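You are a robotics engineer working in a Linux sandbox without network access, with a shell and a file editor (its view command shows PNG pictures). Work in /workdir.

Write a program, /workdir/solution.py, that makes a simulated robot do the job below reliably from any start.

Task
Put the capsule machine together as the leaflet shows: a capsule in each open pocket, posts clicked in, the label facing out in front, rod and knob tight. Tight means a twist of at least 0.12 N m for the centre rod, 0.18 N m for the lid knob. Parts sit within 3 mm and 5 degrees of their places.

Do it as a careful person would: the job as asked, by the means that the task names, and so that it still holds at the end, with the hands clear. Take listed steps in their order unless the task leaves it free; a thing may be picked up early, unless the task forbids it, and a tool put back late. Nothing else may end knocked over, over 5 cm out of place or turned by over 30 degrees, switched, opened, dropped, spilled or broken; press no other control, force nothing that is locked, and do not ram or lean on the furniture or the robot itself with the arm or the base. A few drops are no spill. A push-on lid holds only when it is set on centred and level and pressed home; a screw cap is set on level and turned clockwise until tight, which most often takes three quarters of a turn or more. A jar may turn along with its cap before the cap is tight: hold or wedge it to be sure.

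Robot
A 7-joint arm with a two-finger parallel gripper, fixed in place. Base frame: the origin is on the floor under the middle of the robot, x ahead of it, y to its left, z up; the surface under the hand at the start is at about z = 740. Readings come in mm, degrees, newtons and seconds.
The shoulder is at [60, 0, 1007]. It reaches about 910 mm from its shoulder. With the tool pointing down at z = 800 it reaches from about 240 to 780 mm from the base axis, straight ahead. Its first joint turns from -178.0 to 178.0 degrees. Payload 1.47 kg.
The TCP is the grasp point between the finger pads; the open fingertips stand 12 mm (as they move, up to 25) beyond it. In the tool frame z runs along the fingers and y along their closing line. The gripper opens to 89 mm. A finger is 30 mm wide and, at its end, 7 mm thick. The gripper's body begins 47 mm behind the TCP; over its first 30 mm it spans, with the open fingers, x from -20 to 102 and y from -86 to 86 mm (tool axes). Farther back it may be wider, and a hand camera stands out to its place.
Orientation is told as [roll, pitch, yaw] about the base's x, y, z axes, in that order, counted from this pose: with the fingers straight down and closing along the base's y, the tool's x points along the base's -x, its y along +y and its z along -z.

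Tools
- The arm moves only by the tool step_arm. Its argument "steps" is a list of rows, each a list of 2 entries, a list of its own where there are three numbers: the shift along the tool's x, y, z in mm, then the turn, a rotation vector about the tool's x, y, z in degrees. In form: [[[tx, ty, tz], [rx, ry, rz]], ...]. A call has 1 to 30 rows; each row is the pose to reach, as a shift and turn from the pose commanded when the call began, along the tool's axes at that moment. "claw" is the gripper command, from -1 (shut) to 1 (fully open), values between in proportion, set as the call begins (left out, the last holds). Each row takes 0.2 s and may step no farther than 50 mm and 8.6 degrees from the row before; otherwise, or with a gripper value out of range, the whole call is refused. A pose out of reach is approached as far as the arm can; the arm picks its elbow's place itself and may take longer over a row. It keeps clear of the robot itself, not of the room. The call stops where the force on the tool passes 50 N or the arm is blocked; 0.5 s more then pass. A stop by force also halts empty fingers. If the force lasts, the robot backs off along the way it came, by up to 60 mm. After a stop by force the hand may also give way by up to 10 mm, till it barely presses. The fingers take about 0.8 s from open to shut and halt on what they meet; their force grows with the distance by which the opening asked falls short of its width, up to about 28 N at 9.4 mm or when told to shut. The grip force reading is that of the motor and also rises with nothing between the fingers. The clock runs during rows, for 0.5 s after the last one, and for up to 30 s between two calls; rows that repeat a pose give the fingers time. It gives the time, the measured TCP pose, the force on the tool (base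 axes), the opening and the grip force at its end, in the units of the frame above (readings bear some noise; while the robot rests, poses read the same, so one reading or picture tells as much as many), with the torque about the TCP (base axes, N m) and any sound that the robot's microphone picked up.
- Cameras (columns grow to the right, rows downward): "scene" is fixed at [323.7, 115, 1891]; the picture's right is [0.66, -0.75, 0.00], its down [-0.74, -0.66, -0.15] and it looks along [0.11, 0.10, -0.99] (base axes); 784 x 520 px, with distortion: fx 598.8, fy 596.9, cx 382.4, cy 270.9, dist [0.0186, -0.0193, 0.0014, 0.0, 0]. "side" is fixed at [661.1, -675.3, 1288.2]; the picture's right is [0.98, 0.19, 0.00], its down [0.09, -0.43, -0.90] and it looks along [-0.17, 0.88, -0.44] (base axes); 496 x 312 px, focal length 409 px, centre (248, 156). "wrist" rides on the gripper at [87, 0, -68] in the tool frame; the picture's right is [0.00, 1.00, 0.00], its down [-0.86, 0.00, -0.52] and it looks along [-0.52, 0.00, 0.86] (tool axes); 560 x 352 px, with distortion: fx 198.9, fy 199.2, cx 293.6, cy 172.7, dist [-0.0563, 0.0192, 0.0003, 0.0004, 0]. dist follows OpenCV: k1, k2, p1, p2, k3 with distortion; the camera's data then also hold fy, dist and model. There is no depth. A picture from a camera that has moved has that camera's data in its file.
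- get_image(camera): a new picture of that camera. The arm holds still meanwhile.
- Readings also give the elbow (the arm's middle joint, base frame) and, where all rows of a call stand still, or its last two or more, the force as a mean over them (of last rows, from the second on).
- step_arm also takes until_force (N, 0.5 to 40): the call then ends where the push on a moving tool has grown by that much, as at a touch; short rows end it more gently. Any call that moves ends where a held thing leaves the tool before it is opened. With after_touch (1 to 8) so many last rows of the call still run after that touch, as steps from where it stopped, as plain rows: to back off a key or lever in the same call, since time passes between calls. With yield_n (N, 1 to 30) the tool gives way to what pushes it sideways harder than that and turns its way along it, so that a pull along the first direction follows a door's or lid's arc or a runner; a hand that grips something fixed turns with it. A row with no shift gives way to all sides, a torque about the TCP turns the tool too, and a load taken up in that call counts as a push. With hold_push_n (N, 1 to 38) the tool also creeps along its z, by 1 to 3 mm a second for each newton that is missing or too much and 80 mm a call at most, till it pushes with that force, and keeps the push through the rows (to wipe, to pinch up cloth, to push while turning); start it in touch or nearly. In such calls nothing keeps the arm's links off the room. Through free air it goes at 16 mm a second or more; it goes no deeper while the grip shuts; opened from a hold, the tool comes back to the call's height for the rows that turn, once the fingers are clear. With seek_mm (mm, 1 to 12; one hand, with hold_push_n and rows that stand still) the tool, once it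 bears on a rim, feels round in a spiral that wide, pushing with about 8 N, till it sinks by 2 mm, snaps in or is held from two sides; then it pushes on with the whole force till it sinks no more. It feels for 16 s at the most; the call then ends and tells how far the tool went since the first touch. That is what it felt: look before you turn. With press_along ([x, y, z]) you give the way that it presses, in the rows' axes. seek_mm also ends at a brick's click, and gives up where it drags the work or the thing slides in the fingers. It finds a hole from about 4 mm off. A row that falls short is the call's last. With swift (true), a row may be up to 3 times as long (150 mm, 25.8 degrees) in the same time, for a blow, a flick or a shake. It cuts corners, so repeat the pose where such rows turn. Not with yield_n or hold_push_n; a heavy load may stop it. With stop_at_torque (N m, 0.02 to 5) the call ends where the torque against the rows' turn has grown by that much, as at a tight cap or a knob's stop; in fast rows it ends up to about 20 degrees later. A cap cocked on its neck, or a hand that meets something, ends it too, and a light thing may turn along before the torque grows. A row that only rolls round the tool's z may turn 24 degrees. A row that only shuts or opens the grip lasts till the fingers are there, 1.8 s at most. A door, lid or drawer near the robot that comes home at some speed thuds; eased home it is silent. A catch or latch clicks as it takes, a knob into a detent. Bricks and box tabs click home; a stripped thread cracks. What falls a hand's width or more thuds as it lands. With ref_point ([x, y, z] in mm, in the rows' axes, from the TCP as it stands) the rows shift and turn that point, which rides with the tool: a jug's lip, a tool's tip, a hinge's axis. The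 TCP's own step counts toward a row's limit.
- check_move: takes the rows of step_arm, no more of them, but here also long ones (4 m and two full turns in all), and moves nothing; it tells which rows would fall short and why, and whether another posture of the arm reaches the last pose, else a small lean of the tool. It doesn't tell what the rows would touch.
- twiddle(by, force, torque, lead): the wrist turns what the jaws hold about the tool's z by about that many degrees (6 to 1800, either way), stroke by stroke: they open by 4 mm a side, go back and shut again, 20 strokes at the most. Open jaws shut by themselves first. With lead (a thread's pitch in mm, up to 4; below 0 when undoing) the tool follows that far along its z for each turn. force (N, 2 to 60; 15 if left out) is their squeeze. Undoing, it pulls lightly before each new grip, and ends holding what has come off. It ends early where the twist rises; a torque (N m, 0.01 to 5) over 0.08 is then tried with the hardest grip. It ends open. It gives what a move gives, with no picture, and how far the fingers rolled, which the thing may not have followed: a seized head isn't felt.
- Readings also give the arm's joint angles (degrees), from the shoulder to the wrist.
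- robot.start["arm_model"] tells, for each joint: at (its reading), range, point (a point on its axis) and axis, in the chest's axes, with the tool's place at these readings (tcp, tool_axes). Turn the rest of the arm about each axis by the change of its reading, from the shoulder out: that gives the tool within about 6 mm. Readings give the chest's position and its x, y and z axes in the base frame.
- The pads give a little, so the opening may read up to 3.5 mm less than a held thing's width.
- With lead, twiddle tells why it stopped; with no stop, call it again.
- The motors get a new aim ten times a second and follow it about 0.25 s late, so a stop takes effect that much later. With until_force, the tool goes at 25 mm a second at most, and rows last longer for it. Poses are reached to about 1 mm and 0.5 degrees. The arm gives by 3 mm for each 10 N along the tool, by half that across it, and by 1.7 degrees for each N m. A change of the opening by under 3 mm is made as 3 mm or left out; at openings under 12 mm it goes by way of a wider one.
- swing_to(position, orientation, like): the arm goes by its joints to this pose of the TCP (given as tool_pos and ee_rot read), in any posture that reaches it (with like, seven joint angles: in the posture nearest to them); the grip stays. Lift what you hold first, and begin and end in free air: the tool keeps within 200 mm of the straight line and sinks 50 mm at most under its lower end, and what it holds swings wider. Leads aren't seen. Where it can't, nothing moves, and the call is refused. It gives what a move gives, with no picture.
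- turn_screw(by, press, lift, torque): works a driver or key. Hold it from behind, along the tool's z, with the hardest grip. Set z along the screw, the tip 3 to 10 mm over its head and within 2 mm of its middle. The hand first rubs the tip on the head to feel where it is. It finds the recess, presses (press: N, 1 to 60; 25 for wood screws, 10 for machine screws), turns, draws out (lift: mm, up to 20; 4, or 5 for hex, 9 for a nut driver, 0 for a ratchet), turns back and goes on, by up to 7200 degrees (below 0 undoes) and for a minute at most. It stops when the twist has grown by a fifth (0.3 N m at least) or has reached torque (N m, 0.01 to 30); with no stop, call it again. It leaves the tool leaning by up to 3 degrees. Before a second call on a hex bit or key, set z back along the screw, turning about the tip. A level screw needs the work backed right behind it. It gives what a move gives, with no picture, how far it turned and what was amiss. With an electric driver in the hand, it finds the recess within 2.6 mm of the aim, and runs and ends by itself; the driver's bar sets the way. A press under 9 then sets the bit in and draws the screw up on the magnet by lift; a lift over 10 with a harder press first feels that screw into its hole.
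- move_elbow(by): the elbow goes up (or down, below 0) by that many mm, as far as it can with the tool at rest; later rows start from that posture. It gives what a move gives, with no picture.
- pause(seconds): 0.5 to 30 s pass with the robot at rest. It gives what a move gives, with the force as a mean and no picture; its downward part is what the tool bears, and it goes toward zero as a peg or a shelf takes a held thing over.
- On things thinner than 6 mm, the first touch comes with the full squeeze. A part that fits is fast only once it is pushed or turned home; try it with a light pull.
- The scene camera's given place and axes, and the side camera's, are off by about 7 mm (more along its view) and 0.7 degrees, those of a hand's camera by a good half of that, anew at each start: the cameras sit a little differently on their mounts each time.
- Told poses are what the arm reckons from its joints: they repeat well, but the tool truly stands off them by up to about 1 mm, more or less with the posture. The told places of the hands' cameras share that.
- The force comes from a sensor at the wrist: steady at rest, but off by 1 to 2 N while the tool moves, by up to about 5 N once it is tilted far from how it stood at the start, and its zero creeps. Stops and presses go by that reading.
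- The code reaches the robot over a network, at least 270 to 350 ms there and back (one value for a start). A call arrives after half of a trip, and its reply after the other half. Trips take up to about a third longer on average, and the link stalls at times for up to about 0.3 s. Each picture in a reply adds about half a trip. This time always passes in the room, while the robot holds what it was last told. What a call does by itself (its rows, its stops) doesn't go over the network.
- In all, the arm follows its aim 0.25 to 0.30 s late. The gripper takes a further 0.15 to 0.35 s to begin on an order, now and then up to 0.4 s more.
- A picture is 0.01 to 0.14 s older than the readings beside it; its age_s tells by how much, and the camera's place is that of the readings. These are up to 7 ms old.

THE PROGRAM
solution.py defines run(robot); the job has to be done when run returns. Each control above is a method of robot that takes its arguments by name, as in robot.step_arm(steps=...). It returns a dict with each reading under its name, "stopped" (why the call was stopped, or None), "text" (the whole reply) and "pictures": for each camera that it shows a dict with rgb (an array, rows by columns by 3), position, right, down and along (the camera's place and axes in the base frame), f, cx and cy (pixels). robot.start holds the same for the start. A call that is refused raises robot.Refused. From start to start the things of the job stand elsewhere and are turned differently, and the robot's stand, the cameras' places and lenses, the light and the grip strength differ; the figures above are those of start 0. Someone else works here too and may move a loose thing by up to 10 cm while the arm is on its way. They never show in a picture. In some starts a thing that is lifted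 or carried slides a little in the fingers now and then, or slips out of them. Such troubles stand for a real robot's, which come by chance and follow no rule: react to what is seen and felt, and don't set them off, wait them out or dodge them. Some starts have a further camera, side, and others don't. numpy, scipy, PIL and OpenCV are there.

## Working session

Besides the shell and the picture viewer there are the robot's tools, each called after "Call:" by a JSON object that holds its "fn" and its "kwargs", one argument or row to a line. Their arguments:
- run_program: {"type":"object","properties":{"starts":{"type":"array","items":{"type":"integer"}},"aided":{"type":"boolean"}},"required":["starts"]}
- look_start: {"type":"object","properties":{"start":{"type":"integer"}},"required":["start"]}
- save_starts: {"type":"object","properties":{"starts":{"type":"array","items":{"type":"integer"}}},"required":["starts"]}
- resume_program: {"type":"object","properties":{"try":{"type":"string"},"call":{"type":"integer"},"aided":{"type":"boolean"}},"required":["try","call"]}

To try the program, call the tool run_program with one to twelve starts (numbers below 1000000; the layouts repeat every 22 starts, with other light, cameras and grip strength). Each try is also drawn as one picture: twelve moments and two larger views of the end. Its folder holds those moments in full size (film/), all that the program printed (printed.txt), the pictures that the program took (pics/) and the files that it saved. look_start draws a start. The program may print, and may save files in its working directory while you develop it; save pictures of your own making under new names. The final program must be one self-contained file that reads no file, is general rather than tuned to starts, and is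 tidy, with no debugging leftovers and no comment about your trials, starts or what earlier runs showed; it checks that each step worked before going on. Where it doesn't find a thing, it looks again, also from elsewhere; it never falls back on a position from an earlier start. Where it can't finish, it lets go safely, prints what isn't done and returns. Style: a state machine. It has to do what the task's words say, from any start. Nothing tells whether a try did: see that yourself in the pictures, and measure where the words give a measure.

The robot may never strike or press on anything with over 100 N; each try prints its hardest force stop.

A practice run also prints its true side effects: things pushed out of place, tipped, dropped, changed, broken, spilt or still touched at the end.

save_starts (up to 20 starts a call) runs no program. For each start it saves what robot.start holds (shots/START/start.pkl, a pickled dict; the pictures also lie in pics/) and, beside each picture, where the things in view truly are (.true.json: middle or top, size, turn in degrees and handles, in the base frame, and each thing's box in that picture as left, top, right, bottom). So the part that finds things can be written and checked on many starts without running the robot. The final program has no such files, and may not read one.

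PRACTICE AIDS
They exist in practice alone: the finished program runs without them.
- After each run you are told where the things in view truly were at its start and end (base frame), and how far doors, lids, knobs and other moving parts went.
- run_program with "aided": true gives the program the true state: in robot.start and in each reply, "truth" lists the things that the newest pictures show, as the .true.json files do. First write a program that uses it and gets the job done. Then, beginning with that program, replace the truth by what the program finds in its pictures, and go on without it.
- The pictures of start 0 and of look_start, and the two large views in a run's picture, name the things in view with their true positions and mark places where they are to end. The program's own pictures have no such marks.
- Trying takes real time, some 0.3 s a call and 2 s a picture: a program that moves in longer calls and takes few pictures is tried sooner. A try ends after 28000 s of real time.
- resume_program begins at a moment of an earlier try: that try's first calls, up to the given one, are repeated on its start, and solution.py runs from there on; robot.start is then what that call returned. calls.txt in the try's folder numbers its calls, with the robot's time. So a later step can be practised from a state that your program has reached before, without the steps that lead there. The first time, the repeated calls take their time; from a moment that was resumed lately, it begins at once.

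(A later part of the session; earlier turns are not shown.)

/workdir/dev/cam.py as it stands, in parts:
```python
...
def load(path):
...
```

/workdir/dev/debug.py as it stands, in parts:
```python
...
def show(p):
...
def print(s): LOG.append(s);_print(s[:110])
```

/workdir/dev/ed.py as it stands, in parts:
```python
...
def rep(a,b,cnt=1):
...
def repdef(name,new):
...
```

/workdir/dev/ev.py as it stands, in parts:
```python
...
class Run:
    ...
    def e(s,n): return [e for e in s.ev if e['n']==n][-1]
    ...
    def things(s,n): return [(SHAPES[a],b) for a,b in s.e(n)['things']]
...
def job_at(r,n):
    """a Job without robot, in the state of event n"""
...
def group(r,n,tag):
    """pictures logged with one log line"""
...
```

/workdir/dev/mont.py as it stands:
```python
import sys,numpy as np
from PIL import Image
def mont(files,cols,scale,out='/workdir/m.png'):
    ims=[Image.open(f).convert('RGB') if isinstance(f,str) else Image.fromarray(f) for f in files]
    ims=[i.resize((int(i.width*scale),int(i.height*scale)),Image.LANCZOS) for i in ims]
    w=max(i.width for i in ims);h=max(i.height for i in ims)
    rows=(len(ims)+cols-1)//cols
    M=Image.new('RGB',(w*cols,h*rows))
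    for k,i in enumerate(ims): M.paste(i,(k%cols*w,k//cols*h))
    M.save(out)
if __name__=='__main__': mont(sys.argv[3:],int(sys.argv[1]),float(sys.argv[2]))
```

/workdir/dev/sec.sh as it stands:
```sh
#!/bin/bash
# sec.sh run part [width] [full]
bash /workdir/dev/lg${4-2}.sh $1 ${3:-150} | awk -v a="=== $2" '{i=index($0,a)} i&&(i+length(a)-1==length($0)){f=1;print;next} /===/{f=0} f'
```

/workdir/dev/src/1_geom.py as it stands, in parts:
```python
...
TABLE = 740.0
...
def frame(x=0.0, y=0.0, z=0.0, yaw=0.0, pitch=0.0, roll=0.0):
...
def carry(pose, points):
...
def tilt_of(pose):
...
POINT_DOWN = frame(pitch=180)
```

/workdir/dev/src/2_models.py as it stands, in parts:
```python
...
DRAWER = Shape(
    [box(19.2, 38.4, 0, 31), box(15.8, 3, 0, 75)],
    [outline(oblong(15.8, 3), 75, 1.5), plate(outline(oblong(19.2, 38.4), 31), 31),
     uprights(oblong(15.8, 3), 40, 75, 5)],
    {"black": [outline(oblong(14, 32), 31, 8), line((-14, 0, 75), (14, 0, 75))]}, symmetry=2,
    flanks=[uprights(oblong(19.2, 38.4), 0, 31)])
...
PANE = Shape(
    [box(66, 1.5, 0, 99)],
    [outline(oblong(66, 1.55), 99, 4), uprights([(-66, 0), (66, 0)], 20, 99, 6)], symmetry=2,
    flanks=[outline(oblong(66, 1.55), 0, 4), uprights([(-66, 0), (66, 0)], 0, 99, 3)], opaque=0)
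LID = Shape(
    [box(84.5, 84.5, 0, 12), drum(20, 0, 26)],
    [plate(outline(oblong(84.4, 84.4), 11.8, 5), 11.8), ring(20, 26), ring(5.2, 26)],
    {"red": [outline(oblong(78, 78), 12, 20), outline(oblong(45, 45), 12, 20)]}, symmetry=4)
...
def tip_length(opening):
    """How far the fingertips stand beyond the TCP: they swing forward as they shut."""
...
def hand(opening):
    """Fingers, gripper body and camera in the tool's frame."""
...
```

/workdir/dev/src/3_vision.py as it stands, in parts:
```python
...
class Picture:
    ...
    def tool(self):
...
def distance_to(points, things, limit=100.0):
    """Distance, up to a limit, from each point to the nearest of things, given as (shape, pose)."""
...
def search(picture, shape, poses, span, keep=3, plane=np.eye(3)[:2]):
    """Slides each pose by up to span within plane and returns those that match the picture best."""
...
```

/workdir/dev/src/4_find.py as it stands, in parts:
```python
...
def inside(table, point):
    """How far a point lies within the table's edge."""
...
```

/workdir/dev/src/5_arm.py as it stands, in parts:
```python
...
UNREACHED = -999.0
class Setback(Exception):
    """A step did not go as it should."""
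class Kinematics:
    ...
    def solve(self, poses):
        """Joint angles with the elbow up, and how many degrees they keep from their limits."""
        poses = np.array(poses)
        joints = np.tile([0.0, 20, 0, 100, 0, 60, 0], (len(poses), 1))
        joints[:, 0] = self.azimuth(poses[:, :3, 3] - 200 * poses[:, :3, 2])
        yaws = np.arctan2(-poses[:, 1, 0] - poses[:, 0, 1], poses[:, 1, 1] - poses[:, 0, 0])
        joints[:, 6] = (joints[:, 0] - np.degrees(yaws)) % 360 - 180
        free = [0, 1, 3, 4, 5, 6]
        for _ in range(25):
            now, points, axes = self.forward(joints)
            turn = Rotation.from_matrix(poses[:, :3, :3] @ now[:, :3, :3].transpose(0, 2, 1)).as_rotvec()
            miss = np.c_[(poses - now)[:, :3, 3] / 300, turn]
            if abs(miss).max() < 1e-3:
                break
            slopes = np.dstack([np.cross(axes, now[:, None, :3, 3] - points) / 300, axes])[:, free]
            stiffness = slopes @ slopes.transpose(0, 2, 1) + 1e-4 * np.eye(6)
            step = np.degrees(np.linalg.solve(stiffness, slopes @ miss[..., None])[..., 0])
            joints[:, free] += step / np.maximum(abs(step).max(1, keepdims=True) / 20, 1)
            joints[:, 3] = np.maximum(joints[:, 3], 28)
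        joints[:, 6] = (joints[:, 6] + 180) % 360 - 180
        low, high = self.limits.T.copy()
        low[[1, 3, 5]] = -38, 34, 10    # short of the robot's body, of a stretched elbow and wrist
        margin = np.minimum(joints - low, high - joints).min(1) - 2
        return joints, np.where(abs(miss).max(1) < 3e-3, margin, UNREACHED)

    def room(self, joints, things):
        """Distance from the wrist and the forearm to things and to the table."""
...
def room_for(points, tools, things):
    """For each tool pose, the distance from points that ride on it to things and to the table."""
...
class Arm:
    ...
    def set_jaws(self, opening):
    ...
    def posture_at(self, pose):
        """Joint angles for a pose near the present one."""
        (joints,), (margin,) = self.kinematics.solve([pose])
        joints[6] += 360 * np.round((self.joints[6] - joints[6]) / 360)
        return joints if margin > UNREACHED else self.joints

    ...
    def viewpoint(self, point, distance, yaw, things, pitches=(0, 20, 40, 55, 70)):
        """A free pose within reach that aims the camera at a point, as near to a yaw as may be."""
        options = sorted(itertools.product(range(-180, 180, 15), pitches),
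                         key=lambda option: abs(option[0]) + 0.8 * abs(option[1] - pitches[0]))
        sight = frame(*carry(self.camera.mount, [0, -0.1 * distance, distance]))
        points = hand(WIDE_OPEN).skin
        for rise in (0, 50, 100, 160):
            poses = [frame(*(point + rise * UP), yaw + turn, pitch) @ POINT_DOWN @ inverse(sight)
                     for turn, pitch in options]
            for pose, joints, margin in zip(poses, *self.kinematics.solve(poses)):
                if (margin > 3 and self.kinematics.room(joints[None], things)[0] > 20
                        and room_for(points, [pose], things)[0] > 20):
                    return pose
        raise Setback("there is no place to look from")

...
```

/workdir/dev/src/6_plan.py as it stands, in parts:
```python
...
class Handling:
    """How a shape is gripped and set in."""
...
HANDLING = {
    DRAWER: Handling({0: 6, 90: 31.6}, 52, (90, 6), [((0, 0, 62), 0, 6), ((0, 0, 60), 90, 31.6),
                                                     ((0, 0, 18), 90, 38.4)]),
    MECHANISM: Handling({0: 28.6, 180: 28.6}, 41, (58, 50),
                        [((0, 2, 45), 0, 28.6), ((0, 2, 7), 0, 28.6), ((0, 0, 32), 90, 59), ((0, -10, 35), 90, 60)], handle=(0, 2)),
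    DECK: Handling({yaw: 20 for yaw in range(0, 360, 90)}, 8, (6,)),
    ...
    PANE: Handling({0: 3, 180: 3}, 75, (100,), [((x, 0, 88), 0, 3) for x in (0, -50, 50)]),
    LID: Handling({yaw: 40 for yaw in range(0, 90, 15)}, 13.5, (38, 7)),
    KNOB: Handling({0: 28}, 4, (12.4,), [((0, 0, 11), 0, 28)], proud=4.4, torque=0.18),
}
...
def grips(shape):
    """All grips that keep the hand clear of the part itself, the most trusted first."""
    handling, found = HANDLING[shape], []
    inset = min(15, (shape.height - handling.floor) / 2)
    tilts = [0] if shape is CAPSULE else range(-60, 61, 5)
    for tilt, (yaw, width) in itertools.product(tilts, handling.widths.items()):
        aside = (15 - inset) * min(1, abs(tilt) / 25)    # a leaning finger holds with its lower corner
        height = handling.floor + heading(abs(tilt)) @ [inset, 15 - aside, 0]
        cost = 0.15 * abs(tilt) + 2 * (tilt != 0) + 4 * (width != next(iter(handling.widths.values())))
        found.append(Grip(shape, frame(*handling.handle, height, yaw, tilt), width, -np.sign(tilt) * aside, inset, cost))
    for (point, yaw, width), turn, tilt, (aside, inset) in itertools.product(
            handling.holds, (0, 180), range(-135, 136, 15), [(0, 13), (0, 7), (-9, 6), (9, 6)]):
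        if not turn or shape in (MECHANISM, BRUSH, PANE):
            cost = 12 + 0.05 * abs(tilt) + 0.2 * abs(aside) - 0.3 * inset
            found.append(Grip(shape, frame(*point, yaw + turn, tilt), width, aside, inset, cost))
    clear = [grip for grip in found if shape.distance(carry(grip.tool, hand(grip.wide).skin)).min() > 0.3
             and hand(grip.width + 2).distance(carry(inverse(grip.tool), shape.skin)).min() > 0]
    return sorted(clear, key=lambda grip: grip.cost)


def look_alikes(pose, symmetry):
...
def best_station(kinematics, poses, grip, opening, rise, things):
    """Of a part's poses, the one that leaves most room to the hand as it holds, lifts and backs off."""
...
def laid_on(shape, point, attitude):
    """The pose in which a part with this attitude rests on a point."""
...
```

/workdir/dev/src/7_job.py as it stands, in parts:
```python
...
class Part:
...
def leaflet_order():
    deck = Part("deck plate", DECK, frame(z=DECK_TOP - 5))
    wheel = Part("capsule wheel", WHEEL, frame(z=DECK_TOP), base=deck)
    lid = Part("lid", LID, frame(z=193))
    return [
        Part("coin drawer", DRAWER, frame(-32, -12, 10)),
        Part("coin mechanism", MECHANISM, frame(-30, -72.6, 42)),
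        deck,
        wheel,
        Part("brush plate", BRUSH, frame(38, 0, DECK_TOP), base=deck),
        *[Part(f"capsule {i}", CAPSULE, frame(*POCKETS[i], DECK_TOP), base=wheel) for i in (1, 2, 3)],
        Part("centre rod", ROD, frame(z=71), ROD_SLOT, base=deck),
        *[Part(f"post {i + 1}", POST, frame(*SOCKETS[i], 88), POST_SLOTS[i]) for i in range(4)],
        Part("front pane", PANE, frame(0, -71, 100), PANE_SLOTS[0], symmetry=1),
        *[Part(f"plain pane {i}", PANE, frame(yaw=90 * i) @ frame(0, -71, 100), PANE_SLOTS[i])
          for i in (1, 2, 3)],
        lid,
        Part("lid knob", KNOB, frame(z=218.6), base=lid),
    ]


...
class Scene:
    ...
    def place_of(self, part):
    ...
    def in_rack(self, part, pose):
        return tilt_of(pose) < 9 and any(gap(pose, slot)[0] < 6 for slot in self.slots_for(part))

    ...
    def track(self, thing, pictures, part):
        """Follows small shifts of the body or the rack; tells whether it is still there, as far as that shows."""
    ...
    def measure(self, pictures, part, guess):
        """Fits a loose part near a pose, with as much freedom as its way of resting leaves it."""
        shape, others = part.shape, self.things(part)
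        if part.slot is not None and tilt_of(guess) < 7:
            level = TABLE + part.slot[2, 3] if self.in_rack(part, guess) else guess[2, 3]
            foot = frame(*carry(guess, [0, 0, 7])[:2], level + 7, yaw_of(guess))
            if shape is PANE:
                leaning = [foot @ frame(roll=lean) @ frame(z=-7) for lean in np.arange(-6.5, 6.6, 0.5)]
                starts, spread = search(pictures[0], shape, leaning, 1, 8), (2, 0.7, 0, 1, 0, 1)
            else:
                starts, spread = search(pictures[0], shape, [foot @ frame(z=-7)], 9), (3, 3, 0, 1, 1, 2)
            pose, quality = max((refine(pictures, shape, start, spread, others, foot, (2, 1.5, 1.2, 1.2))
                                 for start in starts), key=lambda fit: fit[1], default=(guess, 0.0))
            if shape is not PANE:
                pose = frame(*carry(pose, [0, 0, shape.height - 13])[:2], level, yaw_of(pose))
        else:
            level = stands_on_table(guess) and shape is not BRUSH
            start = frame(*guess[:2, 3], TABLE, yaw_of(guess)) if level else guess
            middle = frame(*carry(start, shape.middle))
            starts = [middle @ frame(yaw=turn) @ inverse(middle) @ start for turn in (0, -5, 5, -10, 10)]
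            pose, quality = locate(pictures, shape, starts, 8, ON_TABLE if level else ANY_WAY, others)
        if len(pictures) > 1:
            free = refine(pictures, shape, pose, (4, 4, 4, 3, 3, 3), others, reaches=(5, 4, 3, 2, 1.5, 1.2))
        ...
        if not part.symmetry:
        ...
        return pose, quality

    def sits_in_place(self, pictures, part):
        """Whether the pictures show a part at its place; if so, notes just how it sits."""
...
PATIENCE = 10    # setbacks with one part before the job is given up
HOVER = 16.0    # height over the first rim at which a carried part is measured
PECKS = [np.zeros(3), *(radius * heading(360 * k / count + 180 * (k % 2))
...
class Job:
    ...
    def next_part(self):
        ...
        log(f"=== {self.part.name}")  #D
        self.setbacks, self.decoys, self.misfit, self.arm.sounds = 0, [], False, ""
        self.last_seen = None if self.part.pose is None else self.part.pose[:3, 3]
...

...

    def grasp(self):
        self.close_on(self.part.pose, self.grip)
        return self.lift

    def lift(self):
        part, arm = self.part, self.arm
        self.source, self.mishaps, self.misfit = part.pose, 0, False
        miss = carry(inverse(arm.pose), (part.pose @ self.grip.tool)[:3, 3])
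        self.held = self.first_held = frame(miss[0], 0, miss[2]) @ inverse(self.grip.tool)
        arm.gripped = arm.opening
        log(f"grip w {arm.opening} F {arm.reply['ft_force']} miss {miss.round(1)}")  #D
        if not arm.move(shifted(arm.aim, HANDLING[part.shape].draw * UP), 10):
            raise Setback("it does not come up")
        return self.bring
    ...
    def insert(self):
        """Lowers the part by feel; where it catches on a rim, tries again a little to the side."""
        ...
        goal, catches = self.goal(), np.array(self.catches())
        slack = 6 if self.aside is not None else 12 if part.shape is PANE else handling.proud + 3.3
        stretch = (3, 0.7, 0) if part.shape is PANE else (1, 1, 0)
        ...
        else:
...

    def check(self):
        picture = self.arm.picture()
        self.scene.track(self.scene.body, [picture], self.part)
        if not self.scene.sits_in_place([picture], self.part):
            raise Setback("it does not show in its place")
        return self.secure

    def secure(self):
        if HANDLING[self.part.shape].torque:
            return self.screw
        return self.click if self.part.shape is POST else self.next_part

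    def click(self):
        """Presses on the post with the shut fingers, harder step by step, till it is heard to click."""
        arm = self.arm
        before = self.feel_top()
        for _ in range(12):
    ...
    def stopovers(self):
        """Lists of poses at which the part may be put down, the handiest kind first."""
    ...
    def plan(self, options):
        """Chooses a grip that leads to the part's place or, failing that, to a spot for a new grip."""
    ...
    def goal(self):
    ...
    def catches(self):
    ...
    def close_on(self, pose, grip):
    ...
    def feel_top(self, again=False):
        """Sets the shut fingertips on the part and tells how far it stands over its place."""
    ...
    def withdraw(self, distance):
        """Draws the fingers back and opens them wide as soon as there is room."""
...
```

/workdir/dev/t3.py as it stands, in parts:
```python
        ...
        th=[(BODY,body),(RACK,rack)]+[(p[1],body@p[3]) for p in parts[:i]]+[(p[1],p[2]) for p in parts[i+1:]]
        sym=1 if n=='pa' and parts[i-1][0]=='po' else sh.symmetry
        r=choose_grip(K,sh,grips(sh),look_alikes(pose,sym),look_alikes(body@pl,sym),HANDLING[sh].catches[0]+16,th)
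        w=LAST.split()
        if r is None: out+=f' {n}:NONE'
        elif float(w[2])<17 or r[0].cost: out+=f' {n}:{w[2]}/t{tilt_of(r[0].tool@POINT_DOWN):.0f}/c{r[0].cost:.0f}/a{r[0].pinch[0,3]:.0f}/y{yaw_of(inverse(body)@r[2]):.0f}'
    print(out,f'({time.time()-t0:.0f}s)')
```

```bash
cd /workdir && cp -r dev/src dev/src_v3 && cat > /tmp/e1.py <<'EOF'
import sys; sys.path.insert(0,'/workdir/dev')
from ed import *
# A lid
rep('LID: Handling({yaw: 40 for yaw in range(0, 90, 15)}, 13.5, (38, 7)),','LID: Handling({yaw: 38 for yaw in range(0, 180, 36)}, 13.5, (38, 7)),')
rep('lid = Part("lid", LID, frame(z=193))','lid = Part("lid", LID, frame(z=193), symmetry=2)')
repdef('grasp','''
    def grasp(self):
        """Shuts the fingers on the part. On corners of the lid's ten-sided boss, they go on to its flats."""
        part, arm = self.part, self.arm
        self.close_on(part.pose, self.grip)
        if part.shape is LID and arm.opening > self.grip.width + 1 and self.mishaps < 2:
            self.mishaps += 1
            arm.set_jaws(self.grip.loose)
            self.withdraw(self.grip.depth + 20)
            part.pose = part.pose @ frame(yaw=90)
            return self.approach
        return self.lift
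''')
rep('''        self.setbacks, self.decoys, self.misfit, self.arm.sounds = 0, [], False, ""''','''        self.setbacks, self.mishaps, self.decoys, self.misfit, self.arm.sounds = 0, 0, [], False, ""''')
# B
rep('if part.slot is not None and tilt_of(guess) < 7:','if part.slot is not None and tilt_of(guess) < 9:')
rep('np.arange(-6.5, 6.6, 0.5)','np.arange(-8, 8.1, 0.5)')
rep('return tilt_of(pose) < 9 and any(','return tilt_of(pose) < 10 and any(')
rep('''                starts, spread = search(pictures[0], shape, [foot @ frame(z=-7)], 9), (3, 3, 0, 1, 1, 2)
''','''                starts, spread = [foot @ frame(z=-7)], (3, 3, 0, 1, 1, 2)
                starts += [start for picture in pictures for start in search(picture, shape, starts, 9)]
''')
# C
rep('HOVER = 16.0 ','HOVER = 26.0 ')
rep('slack = 6 if self.aside is not None else 12 if part.shape is PANE else handling.proud + 3.3','slack = max(catches.min() - 15, handling.proud + 3.3 if self.aside is None else 6)')
repdef('check','''
    def check(self):
        """Looks whether the part sits in its place, and feels for it too if the hand stopped short."""
        part, scene, proud = self.part, self.scene, HANDLING[self.part.shape].proud
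        stopped_short = (part.pose - scene.place_of(part))[2, 3] > 3.3 and not proud
        picture = self.arm.picture()
        scene.track(scene.body, [picture], part)
        if not scene.sits_in_place([picture], part):
            raise Setback("it does not show in its place")
        if stopped_short:
            self.misfit = self.feel_top() > 2.5
            self.withdraw(20)
            if self.misfit:
                raise Setback("it does not go all the way in")
        return self.secure
''')
# E
rep('''        low[[1, 3, 5]] = -38, 34, 10    # short of the robot's body, of a stretched elbow and wrist''','''        low[[1, 3, 5]], high[3] = (-38, 34, 10), 160    # short of the robot's body, of a stretched or folded arm''')
EOF
python3 /tmp/e1.py && cd dev && sed -i 's/catches\[0\]+16/catches[0]+26/; s/else sh.symmetry$/else 2 if sh is LID else sh.symmetry/' t3.py && (python3 t3.py $(seq 0 10) > /tmp/a.txt & python3 t3.py $(seq 11 21) > /tmp/b.txt; wait; cat /tmp/a.txt /tmp/b.txt | cut -c1-330); cd ..; for s in 36 39 41 42 43 44 45 46 47 48 55 57; do echo -n "$s lid:$(bash dev/sec.sh 020_start$s lid 100 "" | grep -c sunk) "; done
```

```text
0 c:8.4/t0/c12/a-9/y-75 c:8.5/t0/c12/a9/y-105 lid:15.7/t25/c6/a-9/y180 (10s)
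1 c:8.3/t0/c12/a-9/y-60 c:8.2/t0/c12/a-9/y60 lid:17.8/t25/c6/a-9/y0 (11s)
2 br:15.1/t20/c5/a6/y-0 c:8.2/t0/c12/a9/y120 c:4.3/t15/c13/a9/y180 c:8.2/t0/c12/a9/y-120 lid:18.7/t20/c5/a-7/y180 (15s)
3 br:10.9/t40/c12/a-7/y0 c:8.4/t0/c12/a-9/y-75 c:5.1/t0/c12/a9/y-150 c:8.5/t0/c12/a9/y-105 lid:17.8/t25/c6/a-9/y180 (10s)
4 wh:17.3/t15/c4/a4/y0 c:7.1/t0/c12/a-9/y-60 c:5.5/t0/c12/a-9/y60 po:17.3/t25/c6/a2/y0 pa:17.0/t5/c3/a1/y-90 lid:16.6/t30/c6/a9/y0 (9s)
5 wh:14.0/t10/c4/a3/y180 c:8.3/t0/c12/a9/y120 c:8.1/t0/c12/a-9/y75 (7s)
6 me:12.5/t15/c4/a4/y0 c:6.4/t0/c12/a9/y120 c:8.4/t0/c12/a9/y-120 lid:11.9/t45/c9/a-9/y180 (10s)
7 wh:15.2/t25/c6/a6/y-90 br:13.0/t45/c9/a-7/y0 c:8.3/t0/c12/a-9/y-75 c:8.5/t0/c12/a9/y-120 lid:15.9/t30/c6/a-9/y180 (11s)
8 br:14.8/t35/c7/a7/y-0 c:8.3/t0/c12/a-9/y-60 c:8.1/t0/c12/a-9/y60 lid:16.4/t30/c6/a-9/y-0 (10s)
9 wh:16.1/t20/c5/a5/y-90 c:8.4/t0/c12/a-9/y-75 c:8.5/t0/c12/a9/y-105 lid:18.8/t20/c5/a-7/y180 (8s)
10 me:14.0/t10/c4/a-3/y-0 br:14.4/t20/c9/a6/y-0 c:8.3/t0/c12/a-9/y-75 c:5.7/t0/c12/a9/y-150 c:8.5/t0/c12/a9/y-120 lid:16.0/t30/c6/a-9/y180 (12s)
11 dr:15.2/t20/c5/a-3/y0 me:16.5/t5/c3/a1/y0 c:8.3/t0/c12/a-9/y-60 c:8.2/t0/c12/a-9/y60 pa:13.8/t10/c4/a1/y0 pa:11.5/t25/c6/a-3/y90 lid:10.8/t45/c9/a-9/y0 (13s)
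12 br:13.5/t20/c5/a6/y0 c:8.4/t0/c12/a-9/y-75 c:8.5/t0/c12/a9/y-105 lid:17.7/t25/c6/a-9/y180 (7s)
13 dr:15.1/t10/c4/a-1/y-0 wh:15.4/t25/c6/a6/y-0 br:NONE c:8.4/t0/c12/a-9/y-60 c:8.1/t0/c12/a-9/y60 lid:18.6/t20/c5/a-7/y180 (7s)
14 dr:15.5/t10/c4/a1/y180 c:8.3/t0/c12/a-9/y-75 c:8.0/t0/c12/a9/y-120 rod:18.3/t20/c5/a1/y-120 po:17.2/t30/c6/a2/y-90 lid:18.4/t20/c5/a-7/y-0 (9s)
15 br:18.8/t15/c4/a4/y-0 c:8.4/t0/c12/a9/y120 c:5.4/t0/c12/a9/y150 c:8.1/t0/c12/a9/y-120 pa:20.0/t10/c4/a-1/y90 lid:8.9/t55/c10/a-9/y180 (12s)
16 br:16.8/t0/c4/a0/y-0 c:8.3/t0/c12/a-9/y-75 c:8.5/t0/c12/a9/y-120 lid:15.1/t35/c7/a-9/y180 (7s)
17 me:15.7/t5/c3/a-1/y0 wh:15.3/t25/c6/a6/y-90 br:15.2/t15/c8/a4/y0 c:8.3/t0/c12/a-9/y-75 c:8.5/t0/c12/a9/y-120 lid:14.2/t35/c7/a-9/y180 (8s)
18 br:20.3/t10/c4/a-3/y-0 c:8.4/t0/c12/a-9/y-75 c:8.5/t0/c12/a9/y-105 po:20.1/t10/c4/a-1/y-90 pa:12.2/t45/c9/a-3/y180 lid:10.0/t50/c10/a-9/y180 (10s)
19 dr:19.7/t10/c4/a-1/y0 br:14.2/t20/c9/a6/y0 c:8.4/t0/c12/a-9/y-75 c:8.5/t0/c12/a9/y-105 po:20.4/t5/c3/a-0/y-90 pa:9.6/t35/c7/a-3/y180 pa:20.3/t10/c4/a-1/y-90 lid:19.2/t15/c4/a-5/y180 (12s)
20 wh:14.6/t5/c3/a1/y-90 br:19.2/t0/c4/a0/y0 c:8.4/t0/c12/a-9/y-75 c:8.5/t0/c12/a9/y-105 lid:14.0/t35/c7/a-9/y180 (8s)
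21 me:13.6/t20/c5/a5/y0 wh:13.6/t35/c7/a6/y-90 c:8.3/t0/c12/a-9/y-75 c:8.5/t0/c12/a9/y-120 lid:16.9/t25/c6/a-9/y180 (8s)
36 lid:52 39 lid:1 41 lid:1 42 lid:1 43 lid:1 44 lid:6 45 lid:1 46 lid:40 47 lid:116 48 lid:1 55 lid:1 57 lid:2 
```

```bash
cd /workdir && sed -i 's/^HOVER = 26.0 /HOVER = 16.0 /' dev/src/7_job.py && cd dev && sed -i 's/catches\[0\]+26/catches[0]+16/; s/elif float(w\[2\])<17 or r\[0\].cost:/elif n!="c" and (float(w[2])<14 or r[0].cost>5.5):/' t3.py && (python3 t3.py $(seq 0 10) > /tmp/a.txt & python3 t3.py $(seq 11 21) > /tmp/b.txt; wait; cat /tmp/a.txt /tmp/b.txt | cut -c1-330); cd ..; for s in 44 46 ; do bash dev/sec.sh 020_start$s lid 130 "" | head -20; done
```

```text
0 lid:15.7/t25/c6/a-9/y180 (9s)
1 lid:17.8/t25/c6/a-9/y0 (8s)
2 (14s)
3 br:10.9/t40/c12/a-7/y0 lid:17.8/t25/c6/a-9/y180 (15s)
4 po:17.4/t25/c6/a2/y0 lid:16.6/t30/c6/a9/y0 (12s)
5 (8s)
6 me:12.5/t15/c4/a4/y0 lid:11.9/t45/c9/a-9/y180 (11s)
7 wh:15.2/t25/c6/a6/y-90 br:13.0/t45/c9/a-7/y0 lid:15.9/t30/c6/a-9/y180 (9s)
8 br:14.8/t35/c7/a7/y-0 lid:16.4/t30/c6/a-9/y-0 (9s)
9 (11s)
10 br:14.4/t20/c9/a6/y-0 lid:16.0/t30/c6/a-9/y180 (15s)
11 lid:10.8/t45/c9/a-9/y0 (16s)
12 br:13.5/t20/c5/a6/y0 lid:17.7/t25/c6/a-9/y180 (10s)
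13 wh:15.4/t25/c6/a6/y-0 br:NONE (8s)
14 po:17.2/t30/c6/a2/y-90 (8s)
15 lid:8.9/t55/c10/a-9/y180 (12s)
16 lid:15.1/t35/c7/a-9/y180 (9s)
17 wh:15.3/t25/c6/a6/y-90 br:15.2/t15/c8/a4/y0 lid:14.2/t35/c7/a-9/y180 (8s)
18 pa:13.0/t30/c6/a-3/y-0 lid:10.0/t50/c10/a-9/y180 (13s)
19 br:14.2/t20/c9/a6/y0 pa:11.4/t30/c6/a-3/y-0 (16s)
20 lid:14.0/t35/c7/a-9/y180 (10s)
21 me:13.6/t20/c5/a5/y0 wh:13.6/t35/c7/a6/y-90 lid:16.9/t25/c6/a-9/y180 (10s)
516@1208 === lid
516@1208 plan score 16.2 grip [.3 1.2 41.6 / 0 30 75] pinch [-9. 18.]
520@1216 close q 1.00 change [-.4 1 0 / 0 0 0] at [861.9 97.8 740 / 0 0 94.3]
524@1224 grip w 40 F [-.2, .3, -.1] miss [ .1 -.4 -.2]
529@1236 inhand q .71 [.6 -.1 -.4 / -.1 -.3 0] slid q .64 [.6 0 -.7 / -.2 0 .1] w 40.0
532@1244 sunk [-.2 .1 30.7 / .2 .4 0] F [-.8, -.3, -.4] M [-.04, .01, 0]
535@1248 sunk [1.9 .3 30 / .3 0 .1] F [-1.3, -.6, -1.1] M [-.08, .02, 0]
538@1252 sunk [-.3 -.5 30.5 / -.1 .1 0] F [-.9, -.2, .1] M [-.08, -.01, 0]
541@1256 sunk [-1.1 -.4 30.4 / .1 -.3 0] F [-.5, .3, -.3] M [-.09, -.01, .01]
544@1260 sunk [-.4 1.5 30.3 / .2 .2 .1] F [-.7, .1, -.2] M [-.03, -.05, -.03]
546@1266 sunk [2.8 -.4 -.1 / .3 -.3 .2] F [-.4, 0, -1.9] M [-.08, -.1, .01]
550@1271 placed q .99 [-.5 -2.4 0 / 0 0 .2]
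415@971 === lid
415@971 plan score 18.7 grip [-.4 -.4 41 / 0 20 45] pinch [-7. 18.]
419@980 close q .97 change [1.6 0 0 / 0 0 0] at [829.3 30.7 740 / 0 0 136.1]
423@988 grip w 39.5 F [.4, -.5, -.5] miss [ .3 -.1  .3]
428@998 inhand q .85 [.2 .2 -.1 / .1 -.1 .2] slid q .78 [.3 .2 -.1 / .1 0 .2] w 39.5
431@1006 sunk [-.8 .1 29.9 / .1 .5 -.3] F [.5, -.9, -2.8] M [.15, .06, .02]
433@1010 sunk [1.1 .9 6.2 / 0 .1 -.4] F [2.1, -1.4, -2.8] M [.13, -.01, 0]
435@1014 sunk [.4 1 6.2 / .2 0 0] F [2.3, -2.9, -3.2] M [.11, -.02, .01]
437@1017 sunk [.1 .8 6.8 / -.2 -.3 0] F [.3, -2, -3.1] M [.13, .04, .02]
439@1020 sunk [-.6 1.3 4.2 / .3 .2 -.2] F [.2, -1, -1.7] M [.05, -.08, -.04]
441@1024 sunk [-.2 1 4.4 / -.2 .2 -.3] F [4, -.7, -3] M [.09, -.11, -.27]
443@1027 sunk [.3 1.1 5.2 / -.1 -.2 -.4] F [1.9, -1.5, -3.1] M [.17, 0, -.04]
445@1030 sunk [-.4 1.1 3.8 / .3 .2 -.1] F [.5, -1.1, -2.7] M [.12, .01, 0]
447@1034 sunk [0 .9 4.3 / -.1 .1 -.3] F [3.9, -1.2, -2.9] M [.09, -.07, -.24]
449@1037 sunk [0 .8 4.4 / .1 -.1 0] F [3.7, -2.5, -3.3] M [.12, -.06, -.27]
451@1040 sunk [0 .8 4.6 / .1 -.1 0] F [3.4, -2.3, -2.7] M [.08, -.16, -.2]
453@1043 sunk [.5 .9 4.8 / .3 -.1 -.3] F [1.9, -1.9, -3.8] M [.17, .04, -.02]
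455@1046 sunk [-.5 1.6 3.3 / .3 -.1 -.4] F [.3, -1.2, -2.6] M [.21, .11, -.06]
455@1046 SETBACK
lid: it does not go in
```

```bash
cd /workdir && cat > /tmp/e2.py <<'EOF'
import sys; sys.path.insert(0,'/workdir/dev')
from ed import *
rep('''        low[[1, 3, 5]], high[3] = (-38, 34, 10), 160    # short of the robot's body, of a stretched or folded arm''','''        low[[1, 3, 5]] = -38, 34, 10    # short of the robot's body, of a stretched elbow and wrist''')
EOF
python3 /tmp/e2.py; cd dev; python3 t3.py 13 3; python3 - <<'EOF'
import re,glob,numpy as np,pickle
print(pickle.load(open('/workdir/shots/0/start.pkl','rb'))['arm_model']['range'])
for f in sorted(glob.glob('/workdir/runs/0[12][05]_*/trace.txt')):
    Q=[(l.split()[0],eval(m.group(1))) for l in open(f) for m in [re.search(r' q (\[[^\]]*\])',l)] if m]
    if not Q: continue
    q=np.array([b for a,b in Q]);print(f.split('/')[-2],q[:,3].max(),(q[:,3]>155).sum(),end=' | ')
EOF
cd ..; bash dev/sec.sh 020_start36 "post 1" 170 "" | head -30
```

```text
13 br:7.4/t60/c15/a9/y-0 (11s)
3 br:10.9/t40/c12/a-7/y0 lid:17.8/t25/c6/a-9/y180 (13s)
[[-175.0, 175.0], [-116.0, 118.0], [-175.0, 175.0], [-3.0, 181.0], [-175.0, 175.0], [-95.0, 178.0], [-175.0, 175.0]]
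010_start0 151.2 0 | 010_start1 151.3 0 | 010_start2 151.2 0 | 010_start3 154.2 0 | 015_start10 92.3 0 | 015_start11 155.5 42 | 015_start12 158.8 46 | 015_start13 109.2 0 | 015_start15 155.6 29 | 015_start18 155.4 20 | 015_start4 92.9 0 | 015_start6 94.7 0 | 015_start7 112.8 0 | 015_start8 174.7 47 | 015_start9 155.4 4 | 020_start36 171.4 37 | 020_start39 167.0 19 | 020_start41 150.9 0 | 020_start42 162.5 8 | 020_start43 174.0 18 | 020_start44 148.7 0 | 020_start45 150.6 0 | 020_start46 151.5 0 | 020_start47 154.2 0 | 020_start48 154.6 0 | 020_start55 144.3 0 | 020_start57 163.8 19 | 258@658 === post 1
258@658 plan score 19.3 grip [0 0 110.9 / 0 0 0] pinch [ . 12.]
266@677 SETBACK
post 1: the arm was stopped on its way: 
279@697 search .60 [663 -145.5 754.3 / -87.2 -12 14]
287@726 confirm .49 [635.6 -27.4 751.7 / 86 -4.2 13]
287@726 SETBACK
post 1: what looked like it is something else
301@751 search .61 [667.6 -160.7 753.1 / 88.6 -15.2 11.9]
309@778 confirm .40 [673 -163.4 756.6 / -91.8 5.2 -174.7]
309@778 SETBACK
post 1: what looked like it is something else
322@801 search .61 [285 192.7 871.5 / -179.9 0 172.4]
322@801 confirm .53 [285 192.7 871 / -179.8 0 172.7]
322@801 plan score -5 grip [-20.6 0 38.8 / 180 -75 180] pinch [ 9. 19.]
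326@826 close q .71 change [.5 .1 .2 / .3 -.4 -.5] at [285.5 192.6 870.8 / -179.9 .4 -6.8]
326@826 plan score -4.3 grip [18.9 0 26 / 0 90 0] pinch [ 9. 19.]
330@839 SETBACK
post 1: the arm was stopped as it came down: 
346@868 search .67 [286 191.9 871.8 / -179.6 -.1 82.6]
346@868 confirm .57 [285.6 192.2 870.8 / 179.5 .2 -96.7]
346@868 plan score -3.8 grip [18.9 0 26 / 0 90 0] pinch [ 9. 19.]
350@894 close q .61 change [-1.6 -.6 .8 / -1.1 1.6 -3.5] at [287.1 191.5 870 / 178.8 -2 176.8]
350@894 plan score -2.4 grip [18.9 0 26 / 0 90 0] pinch [ 9. 19.]
357@911 grip w 18.1 F [-.5, -2.2, -.2] miss [ 4.3  .6 -.4]
362@925 inhand q .12 [.1 0 .1 / 0 0 0] slid q .28 [0 0 1.5 / 0 0 0] w 18.1
364@932 sunk [1.4 0 .1 / .2 0 0] F [-.4, .1, -.9] M [-.03, -.03, 0]
367@937 SETBACK
post 1: it was put down for a new grip
380@960 search .76 [457.4 313.6 748.1 / 17.3 -88 -151.7]
```

```bash
cd /workdir && awk '$1>=256 && $1<=267 || $1>=327 && $1<=331' runs/020_start36/trace.txt | sed 's/F \[.*w /w /' | cut -c1-330; grep -h "stopped on its way\|stopped as it\|no free way\|no place to look" runs/020_*/log.txt | sort | uniq -c
```

```text
256 step_arm {'steps': (1, [[-0.0, 0.0, 0.0], [-0.0, 0.0, -0.0]]), 'claw': -0.34684684684684686} -> t 654.5 [455.1, -235.7, 903.4] [-0.2, -39.8, 148.3] w 28.3 q [-28.1, 36.3, -4.3, 78.1, 2.3, 105.5, -0.9] mean force: [0.59, 1.26, -0.34]
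257 step_arm {'steps': (6, [[-12.856, 0.0, -79.682], [-0.0, 0.0, -0.0]])} -> t 656.6 [490.2, -257.9, 971.2] [-0.2, -39.8, 148.3] w 28.3 q [-29.3, 48.1, -4.2, 47.2, 2.8, 124.6, -0.8] 
258 step_arm {'steps': (1, [[0.0, 0.0, 0.0], [-0.0, -0.0, 0.0]]), 'claw': 1.0} -> t 658.3 [490.2, -257.7, 972.7] [0.4, -39.8, 148.0] w 88.7 q [-29.1, 48.2, -4.3, 46.8, 2.6, 124.9, -0.5] mean force: [-0.01, 0.33, -0.48]
259 step_arm {'steps': (1, [[-9.715, 0.0, -11.578], [-0.0, -0.0, 0.0]])} -> t 660.0 [490.0, -257.7, 987.6] [0.4, -39.8, 148.0] w 88.7 q [-29.3, 49.4, -4.3, 42.2, 2.6, 128.3, -0.5] 
260 swing_to {} -> t 663.1 [449.2, 91.0, 1044.3] [39.5, 7.7, 152.3] w 88.7 q [25.1, 6.6, 5.0, 99.8, -26.7, 104.5, 61.1] 
261 swing_to {} -> t 665.5 [235.8, 242.1, 987.6] [-0.2, 55.2, 172.5] w 88.7 q [89.0, -36.6, 3.5, 158.2, -53.8, 78.2, 120.6] 
262 step_arm {'steps': (5, [[-95.63, 43.912, 37.77], [0.0, -0.0, 0.0]])} -> t 668.1 [206.6, 202.2, 888.1] [0.0, 55.1, 172.6] w 88.7 q [91.1, -31.2, 8.0, 170.5, -52.5, 70.3, 137.1] 
264 step_arm {'steps': (1, [[23.146, -0.0, -16.207], [0.0, 0.0, 0.0]])} -> t 670.0 [205.6, 201.9, 916.3] [0.1, 55.0, 172.7] w 88.7 q [92.0, -37.4, 8.4, 169.4, -49.4, 74.7, 131.0] 
266 step_arm {'steps': (30, [[-101.858, 162.031, -22.415], [17.653, -94.2, -48.153]])} -> t 676.8 [121.0, 40.8, 845.4] [4.2, -40.5, -145.7] w 28: the arm would meet the robot's body; short by 6.0 mm and 5.0 degrees)
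267 step_arm {'steps': (2, [[-17.265, 3.935, -50.857], [0.0, -0.0, -0.0]])} -> t 678.2 [136.9, 51.4, 895.6] [4.2, -40.3, -145.6] w 88.7 q [83.5, -47.7, -44.8, 161.0, -18.3, 99.0, 29.5] 
327 step_arm {'steps': (1, [[0.0, 0.0, 0.0], [0.0, 0.0, -0.0]]), 'claw': -0.2792792792792792} -> t 831.9 [274.3, 200.4, 922.7] [0.1, 0.1, 142.8] w 32.5 q [41.4, -32.9, 1.7, 154.2, 0.9, 58.8, 79.6] mean force: [-0.3, 0.13, -0.52]
328 step_arm {'steps': (2, [[0.0, -0.0, -47.246], [0.0, 0.0, 0.0]])} -> t 833.6 [274.6, 200.7, 970.7] [0.1, 0.1, 142.8] w 32.5 q [40.9, -35.7, 2.0, 148.0, 1.1, 67.8, 79.3] 
329 swing_to {} -> t 836.8 [240.4, 197.7, 970.3] [-9.1, -89.8, 2.2] w 32.5 q [105.5, -15.3, 3.9, 166.7, -66.2, 101.0, -26.4] 
330 step_arm {'steps': (5, [[124.997, -0.235, 0.806], [-0.0, 0.0, 0.0]])} -> t 838.6 [240.4, 198.2, 852.5] [28.7, -89.8, -35.7] w 5: the arm would meet the robot's body; short by 7.0 mm and 0.0 degrees)
331 step_arm {'steps': (1, [[0.0, 0.0, 0.0], [0.0, 0.0, -0.0]]), 'claw': -0.11036036036036034} -> t 840.1 [240.4, 198.3, 852.2] [14.4, -89.7, -21.3] w 39.1 q [102.0, 18.5, 3.8, 159.1, -67.5, 91.7, -1.7] mean force: [-0.49, 0.41, -0.45]
      1 plain pane 2: the arm was stopped on its way: stopped in row 3: the force on the tool passed its limit at 53 N (the readings are from after the stop); the commanded pose is now the measured one
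      1 post 1: the arm was stopped as it came down: 
      1 post 1: the arm was stopped on its way: 
```

```bash
cd /workdir && cat > /tmp/e3.py <<'EOF'
import sys; sys.path.insert(0,'/workdir/dev')
from ed import *
rep('''                if (margin > 3 and self.kinematics.room(joints[None], things)[0] > 20''','''                if (margin > 3 and joints[3] < 158 and self.kinematics.room(joints[None], things)[0] > 20''')
rep('''        return joints if margin > UNREACHED else self.joints''','''        return joints if margin > UNREACHED and abs(joints - self.joints).max() < 75 else self.joints''')
rep('[(0, 13), (0, 7), (-9, 6), (9, 6)]','[(0, 13), (0, 7), (0, 3), (-9, 6), (9, 6)]')
rep('[((0, 0, 11), 0, 28)], proud=4.4','[((0, 0, z), 0, 28) for z in (7, 11, 15)], proud=4.4')
EOF
python3 /tmp/e3.py; cat > dev/t8.py <<'EOF'
# planner test for fallen parts: t8.py run part attitudes...
from ev import *
import ev
ev.log=lambda *a:None
ATT={'up':frame(),'down':frame(roll=180),'+x':frame(pitch=90),'-x':frame(pitch=-90),'+y':frame(roll=90),'-y':frame(roll=-90)}
def fresh(r,name):
    n=[e['n'] for e in r.ev if e['part']==name][0];return job_at(r,n)
if __name__=='__main__':
  rng=np.random.default_rng(1)
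  for run in sys.argv[1].split(','):
    r=Run('020_start'+run)
    for att in sys.argv[3:]:
        j=fresh(r,sys.argv[2]);p=j.part;sc=j.scene;t0=time.time();src=p.pose[:3,3].copy();src[2]=TABLE
        for k in range(500):
            pose=laid_on(p.shape,src+np.r_[rng.normal(0,40+k,2),0],frame(yaw=rng.uniform(0,360))@ATT[att])
            if distance_to(carry(pose,p.shape.skin),sc.things(p)).min()>2 and inside(sc.table,pose[:3,3])>30: break
        p.pose=pose;out=f'{run} {p.name} {att} r{np.linalg.norm((pose[:3,3]-j.arm.kinematics.shoulder)[:2]):.0f}:'
        for step in range(5):
            if not j.plan(grips(p.shape)): out+=' NONE';break
            g=j.grip;out+=f' [h{tilt_of(p.pose@g.tool@POINT_DOWN):.0f}>h{tilt_of(j.goal()@g.tool@POINT_DOWN):.0f} w{g.width:.0f} z{(g.tool@g.pinch)[2,3]:.0f} a{g.pinch[0,3]:.0f} i{tip_length(g.width)-g.pinch[2,3]:.0f}]'
            if j.aside is None: out+=' OK';break
            p.pose=j.aside;out+=f' up={np.round(p.pose[2,:3]).astype(int)}'
        print(out,f'({time.time()-t0:.0f}s)',flush=True)
EOF
cd dev; (python3 t8.py 45,46,48 "lid knob" down +x > /tmp/a.txt 2>&1; python3 t8.py 45,46,48 "post 1" down +x up >> /tmp/a.txt 2>&1;  python3 t8.py 45,46,48 "centre rod" +x >> /tmp/a.txt 2>&1;  python3 t8.py 45,46 "capsule 1" +x down >> /tmp/a.txt 2>&1) & (python3 t8.py 45,46 "coin drawer" +x +y down > /tmp/b.txt 2>&1; python3 t8.py 45,46 "coin mechanism" +x +y -y down >> /tmp/b.txt 2>&1; python3 t8.py 45 "brush plate" down >> /tmp/b.txt 2>&1 ); wait; cat /tmp/a.txt /tmp/b.txt
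```

```text
45 lid knob down r442: [h60>h30 w28 z7 a0 i3] up=[-1  0  0] [h15>h90 w28 z15 a-9 i6] OK (11s)
45 lid knob +x r386: [h0>h90 w28 z15 a-9 i6] OK (9s)
46 lid knob down r537: [h60>h30 w28 z7 a0 i3] up=[-1  0  0] [h0>h90 w28 z15 a-9 i6] OK (10s)
46 lid knob +x r579: [h0>h90 w28 z15 a-9 i6] OK (7s)
48 lid knob down r427: [h60>h30 w28 z7 a0 i3] up=[-1  0  0] [h0>h90 w28 z15 a-9 i6] OK (8s)
48 lid knob +x r465: [h0>h90 w28 z15 a-9 i6] OK (6s)
45 post 1 down r410: [h90>h0 w18 z35 a0 i3] up=[-1  0  0] [h0>h90 w18 z95 a0 i3] OK (8s)
45 post 1 +x r434: [h0>h90 w18 z95 a0 i3] OK (1s)
45 post 1 up r506: [h0>h0 w18 z99 a0 i13] OK (0s)
46 post 1 down r370: NONE (4s)
46 post 1 +x r324: [h15>h105 w18 z60 a-9 i6] OK (0s)
46 post 1 up r314: [h0>h0 w18 z99 a0 i13] OK (0s)
48 post 1 down r435: [h75>h15 w18 z35 a0 i3] up=[-1  0  0] [h15>h75 w18 z35 a0 i3] OK (6s)
48 post 1 +x r346: [h0>h0 w18 z35 a0 i3] up=[1 0 0] [h15>h75 w18 z60 a0 i3] OK (2s)
48 post 1 up r380: [h0>h0 w18 z99 a0 i13] OK (0s)
45 centre rod +x r401: [h60>h30 w7 z92 a-9 i6] OK (2s)
46 centre rod +x r398: [h0>h90 w22 z71 a0 i3] up=[0 0 1] [h0>h0 w8 z146 a0 i14] OK (1s)
48 centre rod +x r341: [h60>h30 w7 z92 a-9 i6] OK (1s)
45 capsule 1 +x r641: [h0>h90 w30 z19 a9 i6] OK (3s)
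45 capsule 1 down r612: NONE (1s)
46 capsule 1 +x r641: [h15>h75 w30 z19 a9 i6] OK (3s)
46 capsule 1 down r589: NONE (1s)
45 coin drawer +x r381: [h45>h45 w6 z62 a-9 i6] up=[1 0 0] [h15>h15 w6 z62 a0 i7] up=[1 0 0] [h15>h15 w6 z62 a0 i7] up=[1 0 0] [h15>h15 w6 z62 a0 i7] up=[1 0 0] [h15>h15 w6 z62 a0 i7] up=[1 0 0] (9s)
45 coin drawer +y r326: [h0>h0 w32 z60 a0 i13] up=[ 0 -1  0] [h0>h0 w32 z60 a0 i13] up=[ 0 -1  0] [h0>h0 w32 z60 a0 i13] up=[ 0 -1  0] [h0>h0 w32 z60 a0 i13] up=[ 0 -1  0] [h0>h0 w32 z60 a0 i13] up=[ 0 -1  0] (8s)
45 coin drawer down r366: [h45>h45 w38 z18 a0 i3] up=[0 1 0] [h15>h15 w32 z60 a0 i13] up=[0 1 0] [h15>h15 w32 z60 a0 i13] up=[0 1 0] [h15>h15 w32 z60 a0 i13] up=[0 1 0] [h15>h15 w32 z60 a0 i13] up=[0 1 0] (13s)
46 coin drawer +x r432: [h0>h0 w6 z62 a9 i6] up=[-1  0  0] [h0>h0 w6 z62 a0 i7] up=[-1  0  0] [h0>h0 w6 z62 a0 i7] up=[-1  0  0] [h0>h0 w6 z62 a0 i7] up=[-1  0  0] [h0>h0 w6 z62 a0 i7] up=[-1  0  0] (4s)
46 coin drawer +y r405: [h0>h0 w38 z18 a0 i3] up=[ 0 -1  0] [h0>h0 w32 z60 a0 i13] up=[ 0 -1  0] [h0>h0 w32 z60 a0 i13] up=[ 0 -1  0] [h0>h0 w32 z60 a0 i13] up=[ 0 -1  0] [h0>h0 w32 z60 a0 i13] up=[ 0 -1  0] (8s)
46 coin drawer down r365: NONE (0s)
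45 coin mechanism +x r540: [h30>h60 w29 z53 a-6 i8] up=[0 0 1] [h0>h0 w29 z50 a0 i8] OK (1s)
45 coin mechanism +y r480: [h15>h75 w60 z35 a0 i7] up=[0 0 1] [h5>h5 w29 z51 a-1 i8] OK (3s)
45 coin mechanism -y r521: [h15>h75 w60 z35 a0 i13] up=[0 0 1] [h5>h5 w29 z51 a1 i8] OK (2s)
45 coin mechanism down r556: [h60>h30 w60 z35 a-9 i6] up=[ 0 -1  0] [h15>h75 w60 z35 a0 i13] up=[0 0 1] [h0>h0 w29 z50 a0 i8] OK (4s)
46 coin mechanism +x r729: [h30>h60 w29 z53 a6 i8] OK (0s)
46 coin mechanism +y r680: [h60>h30 w59 z32 a0 i13] up=[0 0 1] [h0>h0 w29 z50 a0 i8] OK (2s)
46 coin mechanism -y r659: [h60>h30 w60 z35 a0 i3] up=[0 0 1] [h0>h0 w29 z50 a0 i8] OK (3s)
46 coin mechanism down r660: [h60>h30 w60 z35 a-9 i6] up=[ 0 -1  0] [h15>h15 w60 z35 a0 i13] up=[ 0 -1  0] [h60>h30 w60 z35 a0 i13] up=[0 0 1] [h0>h0 w29 z50 a0 i8] OK (5s)
45 brush plate down r601: NONE (0s)
```

```bash
cd /workdir && cat > /tmp/e4.py <<'EOF'
import sys; sys.path.insert(0,'/workdir/dev')
from ed import *
rep('cost = 12 + 0.05 * abs(tilt) + 0.2 * abs(aside) - 0.3 * inset','cost = 12 + 0.05 * abs(tilt) + 0.2 * abs(aside) - 0.3 * inset + 8 * (inset < 5)')
EOF
python3 /tmp/e4.py; cd dev; cat > /tmp/q.py <<'EOF'
import sys; sys.path.insert(0,'/workdir/dev')
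from t8 import *
r=Run('020_start45');j=fresh(r,'coin drawer');p=j.part;sc=j.scene;K=j.arm.kinematics
print(show(p.pose),p.slot)
p.pose=laid_on(p.shape,np.r_[p.pose[:2,3],TABLE],frame(yaw=30)@ATT['+x'])
S=list(j.stopovers());print([len(s) for s in S]);print([show(s) for s in S[1][::8]])
for g in grips(DRAWER)[:200]:
    a=best_station(K,look_alikes(p.pose,2),g,g.wide,25,sc.things(p))[0]
    if a>-99: print(show(g.tool@POINT_DOWN),g.width,round(a,1),round(best_station(K,S[1],g,g.loose,30,sc.things(p))[0],1))
EOF
python3 /tmp/q.py | head -40
```

```text
[406.9 143.4 740.0 / 0.0 0.0 85.7] None
[0, 24, 96]
['[-1.3 590.5 740.0 / 0.0 0.0 0.0]', '[548.7 140.5 740.0 / 0.0 0.0 0.0]', '[748.7 -184.5 740.0 / 0.0 0.0 0.0]']
[19.6 0.0 55.1 / 180.0 45.0 180.0] 6 7.3 -inf
```

```bash
cd /workdir/dev; cat > /tmp/q.py <<'EOF'
import sys; sys.path.insert(0,'/workdir/dev')
from t8 import *
r=Run('020_start45');j=fresh(r,'coin drawer');p=j.part;sc=j.scene;K=j.arm.kinematics
S=list(j.stopovers());print(len(grips(DRAWER)))
src=[laid_on(p.shape,np.r_[550,140,TABLE],frame(yaw=y)@ATT['+x']) for y in range(0,360,45)]
for g in grips(DRAWER):
    if g.cost>12 or g.width!=6 or g.tool[0,3]<0: continue
    a=[best_station(K,look_alikes(s,2),g,g.wide,25,sc.things(p))[0] for s in src]
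    if max(a)>-99: print(show(g.tool@POINT_DOWN),g.width,np.round(a),round(best_station(K,S[1],g,g.loose,30,sc.things(p))[0],1))
EOF
python3 /tmp/q.py | head -40
```

```text
250
[11.3 0.0 65.0 / 0.0 75.0 0.0] 6 [  8. -inf -inf -inf -inf   4.   8. -inf] 11.3
```

```bash
cd /workdir/dev; cat > /tmp/q.py <<'EOF'
import sys; sys.path.insert(0,'/workdir/dev')
from t8 import *
r=Run('020_start45');j=fresh(r,'coin drawer');p=j.part;sc=j.scene;K=j.arm.kinematics
print([(q.name,q.pose[:2,3].round()) for q in sc.everything[:12] if q.pose is not None])
src=[laid_on(p.shape,np.r_[550,140,TABLE],frame(yaw=y)@ATT['+x']) for y in range(0,360,45)]
g=[g for g in grips(DRAWER) if abs(g.tool[0,3]-11.3)<.1 and abs(g.tool[2,3]-65)<.1][0]
for s in src:
  for a in look_alikes(s,2):
    t=a@g.tool;q,m=K.solve([t])
    if t[2,2]<0: print(show(t@POINT_DOWN),q.round(),m.round(),room_for(hand(g.wide).skin,[t],sc.things(p)).round(1),K.room(q,sc.things(p)).round())
EOF
python3 /tmp/q.py | head -40
```

```text
[('machine body', array([514., 300.])), ('leaflet', array([571., 501.])), ('rack', array([223., 566.])), ('brush stand', array([680., 227.])), ('coin drawer', array([407., 143.])), ('coin mechanism', array([603.,  45.])), ('deck plate', array([397., 474.])), ('capsule wheel', array([301., 275.])), ('brush plate', array([668., 185.])), ('capsule 1', array([693., -64.])), ('capsule 2', array([568., -30.])), ('capsule 3', array([643., -22.]))]
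[592.4 140.0 770.5 / 0.0 -15.0 180.0] [[13. 41.  0. 91.  4. 63. 11.]] [51.] [2.5] [45.]
[579.9 169.9 770.5 / 0.0 -15.0 -135.0] [[ 20.  39.   0.  93.  -7.  61. -20.]] [49.] [-7.8] [40.]
[550.0 182.4 770.5 / 0.0 -15.0 -90.0] [[ 25.  31.   0. 109. -18.  48. -52.]] [36.] [-9.3] [20.]
[520.1 169.9 770.5 / 0.0 -15.0 -45.0] [[ 23.  21.   0. 128. -30.  29. -86.]] [17.] [-9.3] [20.]
[507.6 140.0 770.5 / 0.0 -15.0 -0.0] [[  16.   16.    0.  140.  -23.   10. -142.]] [-2.] [-8.6] [41.]
[520.1 110.1 770.5 / 0.0 -15.0 45.0] [[ 14.  16.   0. 138.  31.  15. 120.]] [3.] [2.5] [45.]
[550.0 97.6 770.5 / 0.0 -15.0 90.0] [[  7.  23.   0. 123.  27.  35.  75.]] [23.] [2.5] [45.]
[579.9 110.1 770.5 / 0.0 -15.0 135.0] [[  8.  34.   0. 104.  15.  53.  43.]] [41.] [-0.3] [45.]
```

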